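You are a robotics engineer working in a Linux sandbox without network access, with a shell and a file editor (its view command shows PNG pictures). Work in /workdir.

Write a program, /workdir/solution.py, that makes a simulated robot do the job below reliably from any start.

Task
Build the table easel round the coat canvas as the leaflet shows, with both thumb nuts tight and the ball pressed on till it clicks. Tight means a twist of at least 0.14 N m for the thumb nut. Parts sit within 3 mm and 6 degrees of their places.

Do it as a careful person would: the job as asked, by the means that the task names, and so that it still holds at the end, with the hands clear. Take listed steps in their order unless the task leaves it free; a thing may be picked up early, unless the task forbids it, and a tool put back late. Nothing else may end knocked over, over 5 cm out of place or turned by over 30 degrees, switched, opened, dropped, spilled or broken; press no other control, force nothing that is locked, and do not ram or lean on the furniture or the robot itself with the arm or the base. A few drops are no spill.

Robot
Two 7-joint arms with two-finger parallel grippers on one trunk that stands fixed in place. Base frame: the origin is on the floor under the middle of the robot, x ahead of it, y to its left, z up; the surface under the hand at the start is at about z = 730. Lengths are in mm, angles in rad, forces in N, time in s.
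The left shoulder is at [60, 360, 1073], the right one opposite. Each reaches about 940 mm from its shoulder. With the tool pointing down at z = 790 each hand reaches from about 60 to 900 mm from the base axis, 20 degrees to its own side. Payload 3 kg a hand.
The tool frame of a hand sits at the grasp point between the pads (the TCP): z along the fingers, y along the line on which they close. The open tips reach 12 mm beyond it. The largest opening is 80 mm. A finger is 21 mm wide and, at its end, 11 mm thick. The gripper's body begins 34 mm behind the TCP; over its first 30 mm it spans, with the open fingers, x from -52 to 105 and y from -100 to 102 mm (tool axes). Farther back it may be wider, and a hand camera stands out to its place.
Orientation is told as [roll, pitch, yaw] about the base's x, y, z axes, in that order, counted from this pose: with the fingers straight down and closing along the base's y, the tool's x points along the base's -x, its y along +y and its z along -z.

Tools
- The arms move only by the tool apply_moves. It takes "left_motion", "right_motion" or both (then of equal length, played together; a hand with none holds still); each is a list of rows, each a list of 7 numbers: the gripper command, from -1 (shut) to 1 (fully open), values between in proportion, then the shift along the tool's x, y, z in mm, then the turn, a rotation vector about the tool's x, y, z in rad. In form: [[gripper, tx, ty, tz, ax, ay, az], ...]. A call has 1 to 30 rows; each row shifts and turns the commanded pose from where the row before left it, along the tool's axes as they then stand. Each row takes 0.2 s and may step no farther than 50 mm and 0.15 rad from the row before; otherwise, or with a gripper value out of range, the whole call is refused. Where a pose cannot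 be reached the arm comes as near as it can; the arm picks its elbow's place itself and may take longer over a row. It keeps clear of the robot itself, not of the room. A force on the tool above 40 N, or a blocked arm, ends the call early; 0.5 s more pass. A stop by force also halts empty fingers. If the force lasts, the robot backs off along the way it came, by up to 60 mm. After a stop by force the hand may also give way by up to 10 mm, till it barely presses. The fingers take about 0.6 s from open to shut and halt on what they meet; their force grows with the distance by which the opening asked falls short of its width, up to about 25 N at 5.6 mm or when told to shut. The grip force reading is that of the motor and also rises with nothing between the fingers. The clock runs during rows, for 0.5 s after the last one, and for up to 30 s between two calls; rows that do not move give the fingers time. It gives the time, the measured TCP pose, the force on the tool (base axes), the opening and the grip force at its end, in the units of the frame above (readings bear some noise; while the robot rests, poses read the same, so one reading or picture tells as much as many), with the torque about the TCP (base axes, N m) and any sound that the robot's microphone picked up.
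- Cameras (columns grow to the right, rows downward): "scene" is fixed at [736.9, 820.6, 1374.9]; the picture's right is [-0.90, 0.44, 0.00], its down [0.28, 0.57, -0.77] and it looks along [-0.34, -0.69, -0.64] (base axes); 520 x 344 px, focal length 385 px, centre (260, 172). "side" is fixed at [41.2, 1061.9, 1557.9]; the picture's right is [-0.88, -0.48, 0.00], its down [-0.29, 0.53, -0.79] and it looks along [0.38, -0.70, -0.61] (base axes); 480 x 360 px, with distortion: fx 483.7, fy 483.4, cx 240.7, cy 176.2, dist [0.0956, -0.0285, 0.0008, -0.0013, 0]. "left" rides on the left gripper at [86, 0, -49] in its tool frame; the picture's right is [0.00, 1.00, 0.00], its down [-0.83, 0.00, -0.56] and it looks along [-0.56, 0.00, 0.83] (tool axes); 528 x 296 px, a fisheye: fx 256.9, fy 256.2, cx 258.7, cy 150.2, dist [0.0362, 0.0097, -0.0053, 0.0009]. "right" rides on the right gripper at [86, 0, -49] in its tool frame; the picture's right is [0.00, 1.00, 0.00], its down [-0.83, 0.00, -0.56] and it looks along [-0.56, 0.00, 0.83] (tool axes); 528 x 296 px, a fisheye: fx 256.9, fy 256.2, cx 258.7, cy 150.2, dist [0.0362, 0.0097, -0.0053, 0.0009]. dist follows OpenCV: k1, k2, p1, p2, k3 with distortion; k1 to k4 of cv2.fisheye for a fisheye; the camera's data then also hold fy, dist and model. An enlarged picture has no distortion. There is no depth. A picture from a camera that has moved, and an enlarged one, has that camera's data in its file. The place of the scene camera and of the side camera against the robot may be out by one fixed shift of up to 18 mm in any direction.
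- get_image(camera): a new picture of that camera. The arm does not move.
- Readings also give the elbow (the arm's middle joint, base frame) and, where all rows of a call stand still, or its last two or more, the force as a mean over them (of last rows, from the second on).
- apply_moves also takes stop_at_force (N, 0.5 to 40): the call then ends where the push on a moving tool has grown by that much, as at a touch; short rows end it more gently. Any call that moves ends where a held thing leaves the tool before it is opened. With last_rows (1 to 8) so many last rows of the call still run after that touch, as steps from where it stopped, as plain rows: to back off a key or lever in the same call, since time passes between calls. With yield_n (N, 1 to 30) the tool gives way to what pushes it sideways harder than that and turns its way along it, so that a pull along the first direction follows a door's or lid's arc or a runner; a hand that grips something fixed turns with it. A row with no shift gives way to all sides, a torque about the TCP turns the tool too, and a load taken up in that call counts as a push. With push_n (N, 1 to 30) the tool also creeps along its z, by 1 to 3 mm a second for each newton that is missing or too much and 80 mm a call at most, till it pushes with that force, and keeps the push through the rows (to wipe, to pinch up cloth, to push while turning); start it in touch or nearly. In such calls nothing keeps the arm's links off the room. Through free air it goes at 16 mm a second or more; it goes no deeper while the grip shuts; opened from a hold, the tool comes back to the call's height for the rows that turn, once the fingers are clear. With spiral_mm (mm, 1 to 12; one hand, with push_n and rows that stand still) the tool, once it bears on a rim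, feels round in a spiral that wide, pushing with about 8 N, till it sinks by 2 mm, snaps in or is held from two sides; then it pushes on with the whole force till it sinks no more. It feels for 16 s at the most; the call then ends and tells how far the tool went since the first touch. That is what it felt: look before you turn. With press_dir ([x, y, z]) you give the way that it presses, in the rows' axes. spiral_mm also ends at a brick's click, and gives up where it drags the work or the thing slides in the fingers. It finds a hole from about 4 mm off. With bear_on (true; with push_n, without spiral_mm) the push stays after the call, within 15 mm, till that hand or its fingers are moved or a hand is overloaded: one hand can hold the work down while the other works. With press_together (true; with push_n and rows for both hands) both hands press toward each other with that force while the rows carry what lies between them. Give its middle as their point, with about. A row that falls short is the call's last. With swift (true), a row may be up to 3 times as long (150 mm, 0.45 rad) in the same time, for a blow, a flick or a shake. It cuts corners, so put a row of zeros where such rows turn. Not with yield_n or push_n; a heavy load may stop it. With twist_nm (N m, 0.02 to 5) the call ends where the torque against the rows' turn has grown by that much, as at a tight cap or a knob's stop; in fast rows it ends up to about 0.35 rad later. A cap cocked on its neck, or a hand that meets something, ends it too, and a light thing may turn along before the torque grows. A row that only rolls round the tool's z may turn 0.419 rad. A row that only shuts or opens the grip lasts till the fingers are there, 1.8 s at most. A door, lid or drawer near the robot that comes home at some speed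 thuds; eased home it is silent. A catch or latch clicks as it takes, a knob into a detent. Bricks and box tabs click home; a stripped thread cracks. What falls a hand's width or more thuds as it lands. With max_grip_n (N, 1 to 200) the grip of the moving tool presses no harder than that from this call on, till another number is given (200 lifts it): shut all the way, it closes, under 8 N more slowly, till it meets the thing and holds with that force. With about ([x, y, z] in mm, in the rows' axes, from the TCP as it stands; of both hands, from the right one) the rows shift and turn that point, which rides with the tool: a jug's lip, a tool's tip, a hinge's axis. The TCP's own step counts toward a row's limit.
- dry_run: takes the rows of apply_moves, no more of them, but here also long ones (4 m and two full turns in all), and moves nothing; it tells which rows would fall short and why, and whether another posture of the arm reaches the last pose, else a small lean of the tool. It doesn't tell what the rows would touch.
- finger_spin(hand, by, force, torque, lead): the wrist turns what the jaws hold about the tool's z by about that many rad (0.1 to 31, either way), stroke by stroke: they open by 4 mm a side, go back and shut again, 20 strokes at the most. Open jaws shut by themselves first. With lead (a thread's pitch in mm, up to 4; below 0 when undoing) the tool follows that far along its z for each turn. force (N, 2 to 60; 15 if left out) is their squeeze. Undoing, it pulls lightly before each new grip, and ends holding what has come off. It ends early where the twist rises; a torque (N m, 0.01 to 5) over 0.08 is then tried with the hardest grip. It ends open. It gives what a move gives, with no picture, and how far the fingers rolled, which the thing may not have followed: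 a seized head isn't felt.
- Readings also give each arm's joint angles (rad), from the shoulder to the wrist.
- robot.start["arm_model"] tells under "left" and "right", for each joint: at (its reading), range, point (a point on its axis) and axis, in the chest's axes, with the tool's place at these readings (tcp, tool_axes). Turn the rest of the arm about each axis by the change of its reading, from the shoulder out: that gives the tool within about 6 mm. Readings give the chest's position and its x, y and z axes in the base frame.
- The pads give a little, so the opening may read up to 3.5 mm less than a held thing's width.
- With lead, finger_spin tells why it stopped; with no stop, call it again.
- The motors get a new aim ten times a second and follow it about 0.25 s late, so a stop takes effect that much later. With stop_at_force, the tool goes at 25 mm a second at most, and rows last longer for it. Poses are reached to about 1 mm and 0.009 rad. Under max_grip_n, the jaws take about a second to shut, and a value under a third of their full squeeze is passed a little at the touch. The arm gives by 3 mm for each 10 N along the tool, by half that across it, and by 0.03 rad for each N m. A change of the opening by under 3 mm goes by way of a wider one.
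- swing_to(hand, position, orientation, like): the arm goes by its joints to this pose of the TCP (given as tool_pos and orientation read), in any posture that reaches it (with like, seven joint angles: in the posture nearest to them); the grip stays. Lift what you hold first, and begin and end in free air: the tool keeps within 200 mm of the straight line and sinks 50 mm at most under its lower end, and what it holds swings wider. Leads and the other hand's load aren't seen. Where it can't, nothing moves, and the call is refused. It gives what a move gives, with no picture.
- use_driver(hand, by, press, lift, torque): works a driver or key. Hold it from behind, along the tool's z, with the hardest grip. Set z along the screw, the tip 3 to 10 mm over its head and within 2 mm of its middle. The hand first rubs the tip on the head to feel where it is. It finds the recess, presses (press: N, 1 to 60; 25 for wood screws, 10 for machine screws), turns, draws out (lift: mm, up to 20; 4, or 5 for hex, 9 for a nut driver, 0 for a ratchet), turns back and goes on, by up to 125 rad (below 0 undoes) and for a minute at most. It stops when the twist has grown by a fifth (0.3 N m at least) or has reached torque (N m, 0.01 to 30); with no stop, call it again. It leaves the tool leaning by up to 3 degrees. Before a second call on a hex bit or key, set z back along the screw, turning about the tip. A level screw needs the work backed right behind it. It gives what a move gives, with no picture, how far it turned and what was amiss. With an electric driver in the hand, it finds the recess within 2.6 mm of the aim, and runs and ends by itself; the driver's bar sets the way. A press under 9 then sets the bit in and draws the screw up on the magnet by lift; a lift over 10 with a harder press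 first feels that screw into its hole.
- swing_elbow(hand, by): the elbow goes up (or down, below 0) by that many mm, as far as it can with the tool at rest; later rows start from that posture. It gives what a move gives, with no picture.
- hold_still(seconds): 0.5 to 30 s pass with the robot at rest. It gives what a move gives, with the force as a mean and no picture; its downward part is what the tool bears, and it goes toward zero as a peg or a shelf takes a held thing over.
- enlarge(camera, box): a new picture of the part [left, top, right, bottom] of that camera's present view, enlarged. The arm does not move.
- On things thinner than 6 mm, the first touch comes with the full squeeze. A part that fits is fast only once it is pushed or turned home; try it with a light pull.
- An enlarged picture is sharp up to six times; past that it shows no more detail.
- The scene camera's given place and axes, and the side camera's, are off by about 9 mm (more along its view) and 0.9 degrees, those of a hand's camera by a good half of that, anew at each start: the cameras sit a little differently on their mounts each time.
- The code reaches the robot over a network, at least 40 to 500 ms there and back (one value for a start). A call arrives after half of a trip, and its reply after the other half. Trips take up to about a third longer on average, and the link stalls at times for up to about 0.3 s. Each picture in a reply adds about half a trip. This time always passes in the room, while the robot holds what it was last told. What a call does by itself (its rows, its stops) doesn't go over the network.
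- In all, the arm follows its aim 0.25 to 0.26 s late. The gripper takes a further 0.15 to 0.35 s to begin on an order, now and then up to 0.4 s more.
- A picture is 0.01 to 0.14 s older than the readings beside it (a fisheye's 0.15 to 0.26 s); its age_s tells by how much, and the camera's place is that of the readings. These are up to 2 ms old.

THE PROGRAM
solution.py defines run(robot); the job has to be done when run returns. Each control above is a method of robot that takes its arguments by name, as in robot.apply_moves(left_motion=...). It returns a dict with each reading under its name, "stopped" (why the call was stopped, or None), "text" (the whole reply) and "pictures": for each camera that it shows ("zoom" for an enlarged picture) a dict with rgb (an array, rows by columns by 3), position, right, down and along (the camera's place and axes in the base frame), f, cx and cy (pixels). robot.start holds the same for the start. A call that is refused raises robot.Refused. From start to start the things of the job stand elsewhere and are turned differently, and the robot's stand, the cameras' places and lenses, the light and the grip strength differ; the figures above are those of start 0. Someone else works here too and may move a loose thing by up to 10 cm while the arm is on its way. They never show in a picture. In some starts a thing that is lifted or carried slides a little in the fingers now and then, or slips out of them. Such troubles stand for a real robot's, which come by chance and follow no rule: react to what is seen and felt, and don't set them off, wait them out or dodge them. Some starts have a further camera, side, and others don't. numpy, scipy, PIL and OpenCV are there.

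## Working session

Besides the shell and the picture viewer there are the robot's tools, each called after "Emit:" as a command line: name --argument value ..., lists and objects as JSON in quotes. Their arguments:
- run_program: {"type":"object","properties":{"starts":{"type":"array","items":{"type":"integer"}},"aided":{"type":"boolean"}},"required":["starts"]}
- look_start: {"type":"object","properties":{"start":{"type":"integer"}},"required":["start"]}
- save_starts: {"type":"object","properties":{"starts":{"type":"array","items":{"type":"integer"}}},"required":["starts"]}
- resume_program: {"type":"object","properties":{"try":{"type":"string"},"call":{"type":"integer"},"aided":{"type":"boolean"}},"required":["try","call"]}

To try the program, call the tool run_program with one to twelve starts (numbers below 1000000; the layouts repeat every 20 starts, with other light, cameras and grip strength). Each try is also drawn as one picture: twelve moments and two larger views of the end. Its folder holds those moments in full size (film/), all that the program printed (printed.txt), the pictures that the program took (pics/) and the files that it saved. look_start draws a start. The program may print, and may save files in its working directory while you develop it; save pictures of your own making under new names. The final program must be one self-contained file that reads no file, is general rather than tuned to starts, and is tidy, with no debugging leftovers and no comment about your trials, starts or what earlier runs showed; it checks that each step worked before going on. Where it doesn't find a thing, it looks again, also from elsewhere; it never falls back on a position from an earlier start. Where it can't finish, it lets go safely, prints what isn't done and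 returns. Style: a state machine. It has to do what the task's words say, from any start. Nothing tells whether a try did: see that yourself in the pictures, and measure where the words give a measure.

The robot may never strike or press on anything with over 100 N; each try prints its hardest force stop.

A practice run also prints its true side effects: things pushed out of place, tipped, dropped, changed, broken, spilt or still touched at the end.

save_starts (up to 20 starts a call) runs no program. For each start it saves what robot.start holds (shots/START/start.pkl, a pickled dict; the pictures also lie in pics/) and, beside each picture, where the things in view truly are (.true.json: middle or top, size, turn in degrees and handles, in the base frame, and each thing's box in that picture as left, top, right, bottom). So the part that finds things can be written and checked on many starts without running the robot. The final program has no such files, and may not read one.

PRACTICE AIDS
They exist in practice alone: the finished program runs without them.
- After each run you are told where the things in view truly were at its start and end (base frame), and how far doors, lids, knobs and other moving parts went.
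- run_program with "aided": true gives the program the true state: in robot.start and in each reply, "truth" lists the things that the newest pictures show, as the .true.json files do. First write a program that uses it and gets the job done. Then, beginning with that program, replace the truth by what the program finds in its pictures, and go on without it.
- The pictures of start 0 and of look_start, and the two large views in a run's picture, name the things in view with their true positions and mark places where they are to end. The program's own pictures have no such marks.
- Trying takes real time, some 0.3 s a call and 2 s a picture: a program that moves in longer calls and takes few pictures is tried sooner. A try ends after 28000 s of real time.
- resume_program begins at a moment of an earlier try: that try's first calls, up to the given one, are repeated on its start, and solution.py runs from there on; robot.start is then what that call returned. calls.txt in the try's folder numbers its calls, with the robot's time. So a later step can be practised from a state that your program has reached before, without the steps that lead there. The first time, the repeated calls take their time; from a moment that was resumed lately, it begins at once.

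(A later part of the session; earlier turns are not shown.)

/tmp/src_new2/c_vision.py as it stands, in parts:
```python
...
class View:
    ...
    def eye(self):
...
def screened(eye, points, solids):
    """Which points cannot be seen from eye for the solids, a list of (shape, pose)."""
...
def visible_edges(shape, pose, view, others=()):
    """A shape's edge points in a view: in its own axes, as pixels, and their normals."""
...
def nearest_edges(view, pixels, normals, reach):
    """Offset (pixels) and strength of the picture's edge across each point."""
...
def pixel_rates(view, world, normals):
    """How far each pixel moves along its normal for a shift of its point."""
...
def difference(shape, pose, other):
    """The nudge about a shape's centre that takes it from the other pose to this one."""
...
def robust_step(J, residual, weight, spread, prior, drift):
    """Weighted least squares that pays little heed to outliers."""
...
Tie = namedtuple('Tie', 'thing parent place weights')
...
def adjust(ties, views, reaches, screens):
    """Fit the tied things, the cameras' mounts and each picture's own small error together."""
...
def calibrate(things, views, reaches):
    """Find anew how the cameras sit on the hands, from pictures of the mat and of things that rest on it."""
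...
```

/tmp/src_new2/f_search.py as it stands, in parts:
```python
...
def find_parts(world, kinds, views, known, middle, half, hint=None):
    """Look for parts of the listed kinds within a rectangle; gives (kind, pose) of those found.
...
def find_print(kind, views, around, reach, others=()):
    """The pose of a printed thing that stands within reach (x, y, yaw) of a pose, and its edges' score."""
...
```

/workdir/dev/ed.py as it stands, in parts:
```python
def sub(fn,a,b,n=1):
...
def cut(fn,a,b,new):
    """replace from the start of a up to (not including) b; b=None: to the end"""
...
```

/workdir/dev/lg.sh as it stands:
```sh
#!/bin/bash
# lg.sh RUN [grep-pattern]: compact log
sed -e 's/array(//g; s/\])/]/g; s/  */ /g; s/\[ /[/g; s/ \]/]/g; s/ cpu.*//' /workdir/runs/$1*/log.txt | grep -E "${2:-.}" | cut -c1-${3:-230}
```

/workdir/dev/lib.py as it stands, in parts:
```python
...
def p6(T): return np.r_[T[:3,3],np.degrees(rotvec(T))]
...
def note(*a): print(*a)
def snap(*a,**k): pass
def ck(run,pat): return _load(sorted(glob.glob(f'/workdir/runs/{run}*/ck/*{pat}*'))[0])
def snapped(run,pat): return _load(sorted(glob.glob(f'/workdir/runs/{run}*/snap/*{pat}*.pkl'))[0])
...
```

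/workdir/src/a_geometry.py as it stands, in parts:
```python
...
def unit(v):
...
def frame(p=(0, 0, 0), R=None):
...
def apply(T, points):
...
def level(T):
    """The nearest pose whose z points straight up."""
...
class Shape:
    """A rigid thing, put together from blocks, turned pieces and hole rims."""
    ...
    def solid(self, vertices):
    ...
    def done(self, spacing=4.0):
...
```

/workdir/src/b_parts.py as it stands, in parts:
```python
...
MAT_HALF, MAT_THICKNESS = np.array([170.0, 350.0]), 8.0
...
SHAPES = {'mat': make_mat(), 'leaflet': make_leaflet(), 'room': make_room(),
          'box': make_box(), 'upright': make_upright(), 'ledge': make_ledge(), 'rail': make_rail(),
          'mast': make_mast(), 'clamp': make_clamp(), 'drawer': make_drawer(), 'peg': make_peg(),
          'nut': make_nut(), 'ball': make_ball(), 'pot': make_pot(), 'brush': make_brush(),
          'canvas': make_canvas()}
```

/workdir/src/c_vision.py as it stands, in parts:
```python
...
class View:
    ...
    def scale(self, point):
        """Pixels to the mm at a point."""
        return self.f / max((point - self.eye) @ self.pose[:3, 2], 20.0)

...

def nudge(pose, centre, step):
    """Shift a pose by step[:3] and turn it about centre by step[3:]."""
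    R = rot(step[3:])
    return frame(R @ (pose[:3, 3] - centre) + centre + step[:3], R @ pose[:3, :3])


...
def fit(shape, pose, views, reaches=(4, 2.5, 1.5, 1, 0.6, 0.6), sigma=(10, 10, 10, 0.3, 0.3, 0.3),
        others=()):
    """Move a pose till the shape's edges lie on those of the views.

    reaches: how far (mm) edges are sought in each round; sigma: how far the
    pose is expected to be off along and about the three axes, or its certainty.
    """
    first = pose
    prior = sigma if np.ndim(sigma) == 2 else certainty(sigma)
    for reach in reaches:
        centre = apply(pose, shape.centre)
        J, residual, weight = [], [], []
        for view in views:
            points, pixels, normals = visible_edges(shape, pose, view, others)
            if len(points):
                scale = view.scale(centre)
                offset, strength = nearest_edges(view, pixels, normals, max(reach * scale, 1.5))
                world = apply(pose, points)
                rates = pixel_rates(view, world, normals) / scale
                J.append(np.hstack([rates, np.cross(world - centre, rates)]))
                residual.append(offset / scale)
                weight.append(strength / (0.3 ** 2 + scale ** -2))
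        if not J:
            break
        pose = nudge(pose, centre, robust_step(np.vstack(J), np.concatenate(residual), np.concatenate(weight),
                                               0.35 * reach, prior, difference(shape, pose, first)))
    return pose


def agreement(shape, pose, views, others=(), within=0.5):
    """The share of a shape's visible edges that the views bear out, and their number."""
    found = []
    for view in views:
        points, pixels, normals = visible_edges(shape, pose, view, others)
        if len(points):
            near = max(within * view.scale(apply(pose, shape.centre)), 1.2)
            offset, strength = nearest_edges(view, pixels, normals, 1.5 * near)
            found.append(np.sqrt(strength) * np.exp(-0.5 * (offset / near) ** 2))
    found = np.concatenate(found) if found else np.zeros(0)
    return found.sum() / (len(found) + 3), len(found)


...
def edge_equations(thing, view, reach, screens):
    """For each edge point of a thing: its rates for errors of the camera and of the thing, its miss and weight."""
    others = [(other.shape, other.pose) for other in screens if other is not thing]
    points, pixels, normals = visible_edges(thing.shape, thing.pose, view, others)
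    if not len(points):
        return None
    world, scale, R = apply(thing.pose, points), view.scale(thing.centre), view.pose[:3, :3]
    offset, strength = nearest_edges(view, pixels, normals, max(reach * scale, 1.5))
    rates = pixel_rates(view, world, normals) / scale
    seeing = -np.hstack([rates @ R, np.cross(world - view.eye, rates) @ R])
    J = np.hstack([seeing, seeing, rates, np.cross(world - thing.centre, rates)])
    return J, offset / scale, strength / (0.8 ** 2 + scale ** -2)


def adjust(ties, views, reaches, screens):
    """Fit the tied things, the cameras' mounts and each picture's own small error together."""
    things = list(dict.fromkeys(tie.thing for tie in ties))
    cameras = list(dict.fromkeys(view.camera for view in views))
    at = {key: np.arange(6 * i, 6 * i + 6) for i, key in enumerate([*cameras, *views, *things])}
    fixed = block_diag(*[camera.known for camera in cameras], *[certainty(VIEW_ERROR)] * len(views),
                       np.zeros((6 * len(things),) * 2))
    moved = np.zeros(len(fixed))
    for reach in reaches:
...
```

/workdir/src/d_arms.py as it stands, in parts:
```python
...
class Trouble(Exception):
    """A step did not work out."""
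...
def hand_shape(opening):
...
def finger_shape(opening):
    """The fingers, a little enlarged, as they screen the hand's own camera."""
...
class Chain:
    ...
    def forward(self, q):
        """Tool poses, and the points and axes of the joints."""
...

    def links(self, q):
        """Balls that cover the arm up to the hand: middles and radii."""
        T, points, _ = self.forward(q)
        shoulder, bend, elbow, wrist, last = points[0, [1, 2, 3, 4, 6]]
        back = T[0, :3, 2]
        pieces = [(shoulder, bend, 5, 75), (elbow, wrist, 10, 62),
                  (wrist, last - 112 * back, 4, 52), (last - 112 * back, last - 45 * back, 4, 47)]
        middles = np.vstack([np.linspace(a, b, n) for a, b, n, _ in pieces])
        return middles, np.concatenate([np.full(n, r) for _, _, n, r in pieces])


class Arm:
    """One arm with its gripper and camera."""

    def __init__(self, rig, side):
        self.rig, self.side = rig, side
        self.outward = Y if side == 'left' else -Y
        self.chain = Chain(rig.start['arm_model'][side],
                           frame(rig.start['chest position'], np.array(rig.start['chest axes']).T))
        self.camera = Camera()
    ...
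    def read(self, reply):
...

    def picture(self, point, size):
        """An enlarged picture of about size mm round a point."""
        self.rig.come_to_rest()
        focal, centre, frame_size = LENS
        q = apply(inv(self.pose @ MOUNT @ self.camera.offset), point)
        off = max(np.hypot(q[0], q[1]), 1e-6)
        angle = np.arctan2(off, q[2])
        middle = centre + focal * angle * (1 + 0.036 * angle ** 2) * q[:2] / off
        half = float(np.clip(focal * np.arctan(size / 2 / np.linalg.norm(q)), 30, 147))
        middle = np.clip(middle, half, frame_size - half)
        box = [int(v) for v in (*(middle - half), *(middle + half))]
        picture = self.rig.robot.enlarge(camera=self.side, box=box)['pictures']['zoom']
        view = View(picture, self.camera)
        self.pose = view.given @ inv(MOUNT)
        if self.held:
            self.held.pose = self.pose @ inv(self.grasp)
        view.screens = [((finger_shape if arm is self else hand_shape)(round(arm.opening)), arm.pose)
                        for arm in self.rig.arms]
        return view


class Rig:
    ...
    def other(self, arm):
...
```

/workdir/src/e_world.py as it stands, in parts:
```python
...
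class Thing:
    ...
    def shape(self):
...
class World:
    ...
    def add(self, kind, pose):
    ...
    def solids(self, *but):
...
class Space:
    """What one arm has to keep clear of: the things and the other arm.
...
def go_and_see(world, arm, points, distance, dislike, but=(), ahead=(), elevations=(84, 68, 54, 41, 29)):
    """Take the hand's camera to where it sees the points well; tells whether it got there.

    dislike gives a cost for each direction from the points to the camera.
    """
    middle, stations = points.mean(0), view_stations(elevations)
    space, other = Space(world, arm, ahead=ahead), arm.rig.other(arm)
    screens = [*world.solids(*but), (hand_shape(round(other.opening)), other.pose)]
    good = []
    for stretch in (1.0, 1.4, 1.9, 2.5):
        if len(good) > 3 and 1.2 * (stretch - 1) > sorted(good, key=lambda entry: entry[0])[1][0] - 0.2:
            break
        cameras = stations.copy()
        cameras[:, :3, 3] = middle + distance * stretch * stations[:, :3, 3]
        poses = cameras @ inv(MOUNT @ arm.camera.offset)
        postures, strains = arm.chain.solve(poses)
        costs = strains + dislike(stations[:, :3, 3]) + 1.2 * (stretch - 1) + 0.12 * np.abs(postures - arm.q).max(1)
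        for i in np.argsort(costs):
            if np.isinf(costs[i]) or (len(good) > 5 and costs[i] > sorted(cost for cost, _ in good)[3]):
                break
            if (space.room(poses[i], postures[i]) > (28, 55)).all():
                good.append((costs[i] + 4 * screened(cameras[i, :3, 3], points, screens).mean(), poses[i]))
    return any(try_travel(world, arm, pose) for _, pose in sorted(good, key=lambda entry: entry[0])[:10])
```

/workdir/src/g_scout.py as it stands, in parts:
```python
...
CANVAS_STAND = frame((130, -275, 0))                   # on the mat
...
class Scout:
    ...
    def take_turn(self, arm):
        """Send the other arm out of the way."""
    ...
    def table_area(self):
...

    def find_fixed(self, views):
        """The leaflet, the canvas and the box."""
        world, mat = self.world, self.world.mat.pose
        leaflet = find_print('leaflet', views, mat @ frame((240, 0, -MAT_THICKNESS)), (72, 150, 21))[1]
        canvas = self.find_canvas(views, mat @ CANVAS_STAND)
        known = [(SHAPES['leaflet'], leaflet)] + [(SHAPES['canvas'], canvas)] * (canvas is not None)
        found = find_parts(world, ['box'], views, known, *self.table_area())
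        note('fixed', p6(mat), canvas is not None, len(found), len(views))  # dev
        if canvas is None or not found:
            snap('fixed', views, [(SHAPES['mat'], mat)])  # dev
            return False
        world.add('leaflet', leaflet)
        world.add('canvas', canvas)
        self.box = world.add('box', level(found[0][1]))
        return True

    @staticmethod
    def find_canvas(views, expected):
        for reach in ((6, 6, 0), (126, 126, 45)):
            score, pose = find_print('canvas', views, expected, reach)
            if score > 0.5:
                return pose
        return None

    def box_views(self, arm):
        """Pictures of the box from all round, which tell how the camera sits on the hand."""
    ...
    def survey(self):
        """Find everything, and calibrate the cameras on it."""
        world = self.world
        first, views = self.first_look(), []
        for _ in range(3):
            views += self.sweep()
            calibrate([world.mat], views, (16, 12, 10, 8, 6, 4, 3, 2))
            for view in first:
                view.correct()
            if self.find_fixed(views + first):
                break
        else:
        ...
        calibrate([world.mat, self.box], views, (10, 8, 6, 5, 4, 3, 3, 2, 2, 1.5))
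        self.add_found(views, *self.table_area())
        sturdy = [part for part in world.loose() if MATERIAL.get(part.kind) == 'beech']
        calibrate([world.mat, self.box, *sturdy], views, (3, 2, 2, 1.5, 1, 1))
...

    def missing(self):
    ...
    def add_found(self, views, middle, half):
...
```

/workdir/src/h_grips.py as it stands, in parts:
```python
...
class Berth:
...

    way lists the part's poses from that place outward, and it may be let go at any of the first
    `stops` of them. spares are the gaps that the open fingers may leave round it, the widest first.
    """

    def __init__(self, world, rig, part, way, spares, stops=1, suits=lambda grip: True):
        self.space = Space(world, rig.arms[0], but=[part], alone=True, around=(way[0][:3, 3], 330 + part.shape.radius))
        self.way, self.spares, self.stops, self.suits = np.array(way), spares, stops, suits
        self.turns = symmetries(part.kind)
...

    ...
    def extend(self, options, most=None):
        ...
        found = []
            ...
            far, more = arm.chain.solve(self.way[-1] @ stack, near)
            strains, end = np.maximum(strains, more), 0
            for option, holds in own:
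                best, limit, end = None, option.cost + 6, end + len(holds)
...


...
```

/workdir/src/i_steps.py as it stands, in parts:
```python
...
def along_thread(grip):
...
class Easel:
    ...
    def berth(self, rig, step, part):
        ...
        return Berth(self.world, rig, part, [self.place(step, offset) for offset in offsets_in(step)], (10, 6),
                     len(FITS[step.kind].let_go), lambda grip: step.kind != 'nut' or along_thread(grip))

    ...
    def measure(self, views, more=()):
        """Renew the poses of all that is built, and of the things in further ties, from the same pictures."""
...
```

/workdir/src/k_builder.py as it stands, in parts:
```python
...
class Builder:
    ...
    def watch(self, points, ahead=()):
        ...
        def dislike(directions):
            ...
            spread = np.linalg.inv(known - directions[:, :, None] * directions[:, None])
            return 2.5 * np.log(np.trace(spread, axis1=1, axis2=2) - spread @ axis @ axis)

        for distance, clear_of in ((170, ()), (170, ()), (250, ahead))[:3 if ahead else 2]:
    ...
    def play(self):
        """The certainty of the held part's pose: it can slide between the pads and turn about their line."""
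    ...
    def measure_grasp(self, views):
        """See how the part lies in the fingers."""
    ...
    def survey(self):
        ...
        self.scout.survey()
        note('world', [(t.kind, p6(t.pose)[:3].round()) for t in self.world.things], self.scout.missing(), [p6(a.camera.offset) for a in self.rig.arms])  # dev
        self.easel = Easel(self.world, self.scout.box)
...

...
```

```bash
cd /workdir; dev/lg.sh 029 . 420; python3 build.py dev cap=2400 real=3300 skip1='peg|ledge|rail|nut|mast|canvas|clamp|ball|upright' skip2='peg|ledge|canvas|clamp|nut|drawer|pot|brush' skip5='peg|ledge|canvas|clamp|mast|ball|drawer|pot|brush' skip12='nut|ball|drawer|pot|brush'
```

```text
[0 0s] == - SURVEY
[35 38s] fixed [537.58 181.59 735.3 0. 0. 0.15] True 1 16
[79 103s] world [('mat', [539., 180., 738.]), ('room', [540., 186., 738.]), ('leaflet', [732., 252., 728.]), ('canvas', [669., -94., 735.]), ('box', [588., 180., 738.]), ('ledge', [549., 448., 738.]), ('drawer', [549., -255., 732.]), ('rail', [433., 218., 738.]), ('upright', [415., 500., 753.]), ('upright', [467., 500., 755.]), ('mast', [674., 465., 756.]), ('pot', [474., -166., 739.]), ('clamp', [397., -34., 740.]),
[79 103s] == - NEXT_STEP
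[79 103s] == right_upright FIND
[85 140s] lay flat upright 0.96 7.25 (0.9, 0.91)
[85 140s] part [466.84 500.3 752.5 90. 0.04 0.06] plan direct left 0.84 0.88 grip [0. -8.14 85. -90.73 -90.73 -52.38] z [-0. 0.5 -0.87] 30
[85 140s] == right_upright PICK
[92 156s] last look [-0.01 0.11 0.03 0.03 -0.16 0.13] 0.87 156
[95 162s] closed 13.3 14 [-0.47 -0.12 0.85 -0.09 -0.05 -0.07] [0.4 0.6 -0.2]
[96 164s] == right_upright CARRY
[96 164s] route direct 0.04 z [-0.07 0.87 -0.5] x [0.12 0.5 0.86] 24 0
[100 174s] == right_upright ALIGN
[109 192s] REFUSED swing_to it found no way there; nothing moved
[119 214s] in hand [-1.45 0.21 2.02 -0. 2.14 0.01] 0.57
[120 214s] box [1.31 -0.25 0.03 -0. 0. -0.03] 0.79 1847
[120 214s] easel [588.7 179.91 738.47 -0. 0. 0.1] [[0.16, 0.04, 0.], [-0.12, 0.11, 0.], [-0.03, 0.15, -0.01], [0. , -0.03, 0.], [0. , -0.04, -0.02]]
[120 214s] joint [1.08 0.23 -0.89 -0.04 -0.01 -0.02] supports [[0., 0., 0., 0., 0., 0.]]
[120 214s] == right_upright INSERT
[122 221s] fed 15.93 1 [-0.81 0.19 0.] aside [0. 0. 0.] F [0.07 -0.9 0.21]
[123 224s] fed 3.44 1 [-1.21 0.19 0.] aside [-0.57 0.13 0.] F [1.3 -0.4 0.08]
[124 227s] caught -0.2 1 [-0.83 0.44 0.] aside [-0.57 0.13 0.] F [0.1 -0.1 0.72]
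[124 227s] heard []
[124 227s] == right_upright CONFIRM
[127 229s] in hand [1.75 -0.23 -0.1 -0.08 0.78 -0.11] 0.35
[128 229s] box [0.29 -0.04 0.16 -0. 0. 0.] 0.76 1217
[128 229s] easel [588.16 180.05 738.46 -0. 0. 0.14] [[0.09, -0.01, -0.08], [0. , -0.06, -0.01], [0. , -0.06, -0.02]]
[128 229s] joint [0.11 0.04 -0.07 0.03 0.07 0.06] supports [[0., 0., 0., 0., 0., 0.]]
[128 229s] confirm [-0.77 2.55 1.31 0.85 -0.4 -0.15]
[129 231s] released [-0.1 -0.3 0.3] 23.9
[130 234s] == right_upright VERIFY
2821 lines
```

```bash
cd /workdir && ls runs/029_start0/snap; python3 -c "
import cv2,numpy as np
a=cv2.imread('runs/029_start0/snap/0120_ALIGN.jpg'); b=cv2.imread('runs/029_start0/snap/0128_CONFIRM.jpg')
a=a[:,:528*4]; b=np.pad(b,((0,0),(0,a.shape[1]-b.shape[1]),(0,0)))
cv2.imwrite('view/t.jpg',np.vstack([a,b]))"
```

```text
0092_pick.jpg
0092_pick.pkl
0120_ALIGN.jpg
0120_ALIGN.pkl
0128_CONFIRM.jpg
0128_CONFIRM.pkl
```

View /workdir/view/t.jpg

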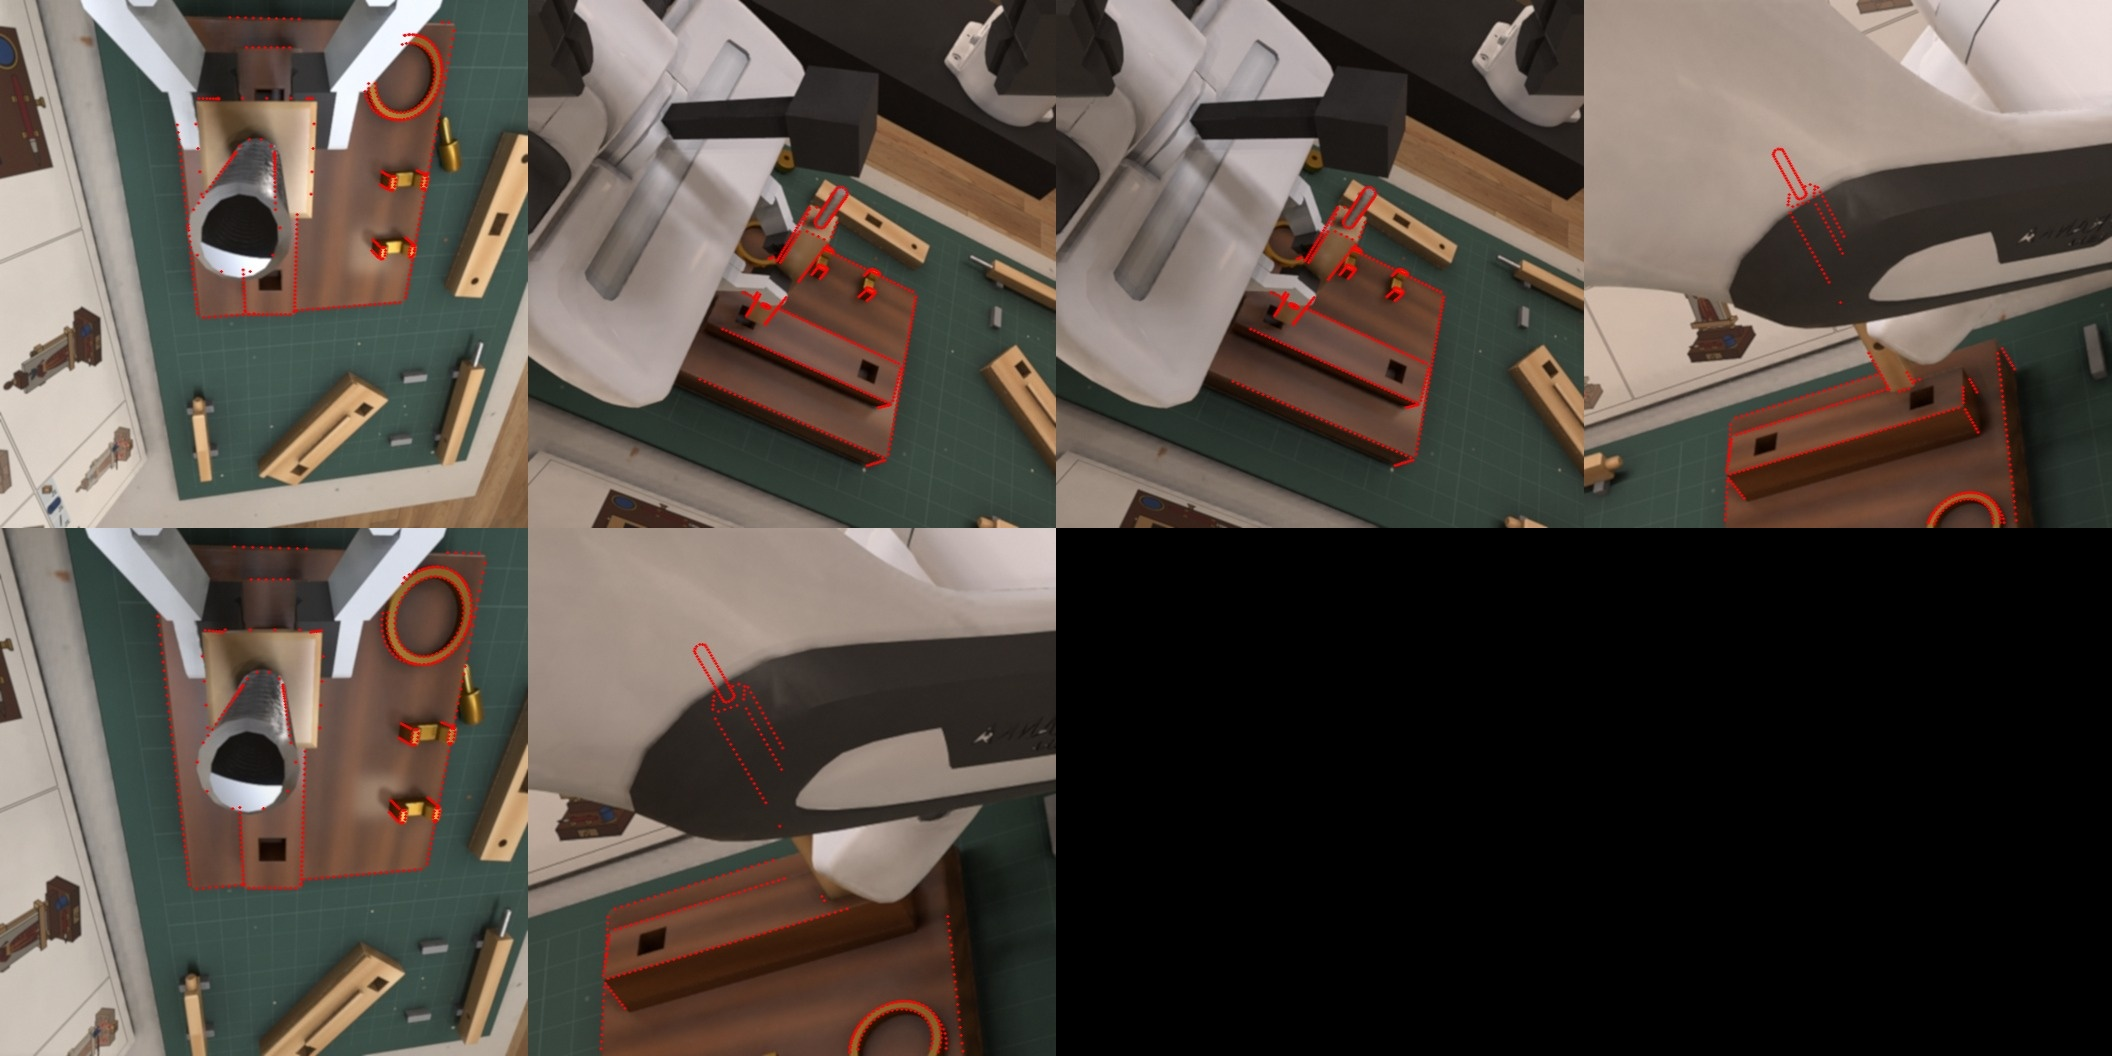

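```bash
cd /workdir && cat > /tmp/e3.py <<'EOF'
exec(open('/workdir/dev/ed.py').read())
cut('d_arms.py',"    def links(self, q):","class Arm:",'''    def pieces(self, q):
        """The arm up to the hand as rods: their ends and radii."""
        T, points, _ = self.forward(q)
        shoulder, bend, elbow, wrist, last = points[0, [1, 2, 3, 4, 6]]
        back = T[0, :3, 2]
        return [(shoulder, bend, 75), (elbow, wrist, 62), (wrist, last - 112 * back, 52),
                (last - 112 * back, last - 45 * back, 47)]

    def links(self, q):
        """Balls that cover those rods: middles and radii."""
        pieces = list(zip(self.pieces(q), (5, 10, 4, 4)))
        return (np.vstack([np.linspace(a, b, n) for (a, b, _), n in pieces]),
                np.concatenate([np.full(n, r) for (_, _, r), n in pieces]))


''')
sub('d_arms.py','''    def picture(self, point, size):''','''    def outline(self):
        """The hand and the arm, as they screen the other hand's camera."""
        rods, ball = Shape(), unit([v for v in itertools.product((-1, 0, 1), repeat=3) if any(v)])
        for a, b, radius in self.chain.pieces(self.q):
            rods.solid(np.vstack([a + radius * ball, b + radius * ball]))
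        return [(hand_shape(round(self.opening)), self.pose), (rods.done(300.0), np.eye(4))]

    def picture(self, point, size):''')
sub('d_arms.py','''        view.screens = [((finger_shape if arm is self else hand_shape)(round(arm.opening)), arm.pose)
                        for arm in self.rig.arms]
''','''        view.screens = [(finger_shape(round(self.opening)), self.pose), *self.rig.other(self).outline()]
''')
sub('e_world.py','''    space, other = Space(world, arm, ahead=ahead), arm.rig.other(arm)
    screens = [*world.solids(*but), (hand_shape(round(other.opening)), other.pose)]
''','''    space, screens = Space(world, arm, ahead=ahead), [*world.solids(*but), *arm.rig.other(arm).outline()]
''')
sub('e_world.py',"costs[i] + 4 * screened(","costs[i] + 6 * screened(")
sub('c_vision.py',"return self.f / max((point - self.eye) @ self.pose[:3, 2], 20.0)","return self.f / np.maximum((point - self.eye) @ self.pose[:3, 2], 20.0)")
sub('c_vision.py','''def nudge(pose, centre, step):''','''def edge_misses(shape, pose, view, reach, others):
    """A shape's visible edge points, the directions in which they miss the picture's edges, by how many mm,
    and how strong and how finely drawn those edges are; None if there are no such points.
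    """
    points, pixels, normals = visible_edges(shape, pose, view, others)
    if not len(points):
        return None
    offset, strength = nearest_edges(view, pixels, normals, max(reach * view.scale(apply(pose, shape.centre)), 1.5))
    world = apply(pose, points)
    scale = view.scale(world)
    return world, pixel_rates(view, world, normals) / scale[:, None], offset / scale, strength, scale


def nudge(pose, centre, step):''')
cut('c_vision.py',"        J, residual, weight = [], [], []","def agreement",'''        found = list(filter(None, (edge_misses(shape, pose, view, reach, others) for view in views)))
        if not found:
            break
        world, rates, misses, strength, scale = map(np.concatenate, zip(*found))
        step = robust_step(np.hstack([rates, np.cross(world - centre, rates)]), misses,
                           strength / (0.3 ** 2 + scale ** -2), 0.35 * reach, prior, difference(shape, pose, first))
        pose = nudge(pose, centre, step)
    return pose


''')
cut('c_vision.py',"    others = [(other.shape, other.pose) for other in screens if other is not thing]","def adjust(",'''    others = [(other.shape, other.pose) for other in screens if other is not thing]
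    found = edge_misses(thing.shape, thing.pose, view, reach, others)
    if not found:
        return None
    (world, rates, misses, strength, scale), R = found, view.pose[:3, :3]
    seeing = -np.hstack([rates @ R, np.cross(world - view.eye, rates) @ R])
    J = np.hstack([seeing, seeing, rates, np.cross(world - thing.centre, rates)])
    return J, misses, strength / (0.8 ** 2 + scale ** -2)


''')
# watcher
sub('k_builder.py','''            return 2.5 * np.log(np.trace(spread, axis1=1, axis2=2) - spread @ axis @ axis)
''','''            return (2.5 * np.log(np.trace(spread, axis1=1, axis2=2) - spread @ axis @ axis)
                    + sum(2.0 * (directions @ sight > 0.97) for sight in sights[1:]))
''')
# own side
sub('h_grips.py','''    `stops` of them. spares are the gaps that the open fingers may leave round it, the widest first.
    """

    def __init__(self, world, rig, part, way, spares, stops=1, suits=lambda grip: True):''','''    `stops` of them. spares are the gaps that the open fingers may leave round it, the widest first.
    Where the other hand is to watch, a hand had better come from its own side.
    """

    def __init__(self, world, rig, part, way, spares, stops=1, suits=lambda grip: True, watched=False):''')
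sub('h_grips.py',"self.way, self.spares, self.stops, self.suits = np.array(way), spares, stops, suits","self.way, self.spares, self.stops, self.suits, self.watched = np.array(way), spares, stops, suits, watched")
sub('h_grips.py','''            strains, end = np.maximum(strains, more), 0
''','''            across = np.maximum(stack[:, :3, 2] @ (arm.outward @ self.way[0][:3, :3]), 0)
            strains, end = np.maximum(strains, more) + 2.5 * self.watched * across ** 2, 0
''')
sub('i_steps.py',"along_thread(grip))","along_thread(grip), True)")
# survey
cut('g_scout.py',"    def find_fixed(self, views):","    @staticmethod",'''    def find_prints(self, views):
        """Set out the room, the leaflet and the canvas anew round the mat; tells whether they were seen."""
        world, mat = self.world, self.world.mat.pose
        canvas = self.find_canvas(views, mat @ CANVAS_STAND)
        if canvas is None:
            return False
        world.things = [thing for thing in world.things if thing.kind not in ('room', 'leaflet', 'canvas')]
        world.add('room', mat)
        world.add('leaflet', find_print('leaflet', views, mat @ frame((240, 0, -MAT_THICKNESS)), (72, 150, 21))[1])
        world.add('canvas', canvas)
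        return True

''')
cut('g_scout.py',"            if self.find_fixed(views + first):","        self.add_found(views, *self.table_area())\n        sturdy",'''            found = self.find_prints(views + first) and find_parts(
                world, ['box'], views + first, world.screens(), *self.table_area())
            note('fixed', p6(world.mat.pose), found, len(views))  # dev
            if found:
                break
            snap('fixed', views + first, [(SHAPES['mat'], world.mat.pose)])  # dev
        else:
            raise Trouble('the box or the canvas is not in sight')
        self.box = world.add('box', level(found[0][1]))
        for arm in self.rig.arms[::-1]:
            views += self.box_views(self.take_turn(arm))
        calibrate([world.mat, self.box], views, (10, 8, 6, 5, 4, 3, 3, 2, 2, 1.5))
        self.find_prints(views)
''')
sub('g_scout.py',"note('fixed', p6(world.mat.pose), found, len(views))","note('fixed', p6(world.mat.pose), found and len(found), len(views))")
sub('k_builder.py',"note('world', [(t.kind, p6(t.pose)[:3].round()) for t in self.world.things], self.scout.missing(),","note('world', p6(self.world.mat.pose), p6(self.scout.box.pose), self.scout.missing(),")
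EOF
python3 /tmp/e3.py; python3 dev/t_plan.py 029_start0:upright_FIND; python3 build.py dev cap=2400 real=3300 skip1='peg|ledge|rail|nut|mast|canvas|clamp|ball|upright' skip2='peg|ledge|canvas|clamp|nut|drawer|pot|brush' skip5='peg|ledge|canvas|clamp|mast|ball|drawer|pot|brush' skip12='nut|ball|drawer|pot|brush'
python3 - <<'EOF'
exec(open('/workdir/dev/lib.py').read())
b=ck('029_start0','upright_INSERT'); t=time.time(); o=b.rig.arms[0].outline(); print(time.time()-t,o[1][0].radius)
views,th=snapped('029_start0','ALIGN')
for v in views[1:]: v.screens=[v.screens[1],*o]
t=time.time(); print(b.measure_grasp(views)); b.easel.measure(views,[Tie(b.part,None,b.part.pose,b.play())]); print(time.time()-t)
EOF
```

```text
start 029_start0:upright_FIND [587.66 180.15 738.48]
  right upright   180 1+1s dire l 0.6/0.7 at [ 0.  8. 85.] z [-0.   0.6 -0.8] -> z [-0.1 -0.8 -0.6] x [-0.1  0.6 -0.8] 0
  left upright    182 1+1s dire l 0.4/0.5 at [ 0.  5. 85.] z [-0.   0.5 -0.9] -> z [-0.1 -0.9 -0.5] x [-0.1  0.5 -0.9] 0
  right peg        34 0+16s stop r 1.8/4.6 at [-10.   0.  20.] z [ 0. -0. -1.] -> z [ 0.   0.1 -1. ] x [-0.  -1.  -0.1] 0
  left peg         83 3+2s dire r 0.5/0.7 at [ 0.  0. 39.] z [-0.5  0.  -0.9] -> z [ 0.8  0.  -0.6] x [0.6 0.  0.8] 0
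  ledge           178 1+1s dire l 0.8/1.3 at [-12.  12.  14.] z [-0.  0. -1.] -> z [-0.1 -0.  -1. ] x [-0.  1.  0.] 0
  head rail        24 0+0s dire l 1.3/1.4 at [  0. -35.  16.] z [-0.  -0.3 -0.9] -> z [-0.1 -0.3 -0.9] x [ 0.  -0.9  0.3] 0
  right thumb nut  54 1+0s dire r 0.9/1.5 at [ 0.  0. 16.] z [-0.  0. -1.] -> z [-0.1 -0.  -1. ] x [ 0. -1. -0.] 0
  left thumb nut   48 1+0s dire l 0.9/1.6 at [ 0.  0. 16.] z [ 0. -0. -1.] -> z [-0.1 -0.  -1. ] x [ 1.   0.3 -0.1] 0
  mast            110 1+0s dire l 2.5/2.7 at [ 0.  7. 52.] z [ 0.2  0.3 -0.9] -> z [-0.  -0.9 -0.3] x [-0.1  0.3 -0.9] 0
  canvas          547 3+1s dire l 1.0/1.0 at [  0.  34. 142.] z [ 0.  -0.3 -0.9] -> z [-0.1 -0.3 -0.9] x [-0.   0.9 -0.3] 0
  clamp           160 1+0s dire l 1.0/1.3 at [-13.   0.  18.] z [-0.4  0.2 -0.9] -> z [-0.5 -0.  -0.9] x [ 0.9  0.  -0.5] 0
  ball             25 0+1s dire r 0.4/0.5 at [-2.  0. 16.] z [ 0. -0. -1.] -> z [-0.1  0.3 -0.9] x [-0.  -0.9 -0.3] 0
  drawer          317 1+1s dire r 0.3/0.3 at [40.  0. 15.] z [ 0.1  0.2 -1. ] -> z [ 0.2  0.  -1. ] x [-1.  -0.  -0.2] 0
  pot              88 2+2s dire r 0.3/0.4 at [ 0.  0. 26.] z [-0.2 -0.  -1. ] -> z [ 0.2  0.1 -1. ] x [-0.9 -0.5 -0.2] 0
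  brush           107 1+3s dire r 1.3/3.5 at [ 0. -7. -9.] z [ 0.   0.2 -1. ] -> z [ 0.6  0.2 -0.8] x [ 0.1 -1.  -0.1] 3
2838 lines
0.05651044845581055 450.1105797455297
in hand [-0.02  0.17  0.07 -0.12  0.01 -0.12] 0.761427139679965
0.761427139679965
easel [588.73 179.86 738.46  -0.     0.     0.08] [array([ 0.17,  0.04, -0.01]), array([-0.11,  0.07,  0.  ]), array([-0.01,  0.12, -0.01]), array([ 0.  , -0.04,  0.  ])]
0.8466014862060547
```

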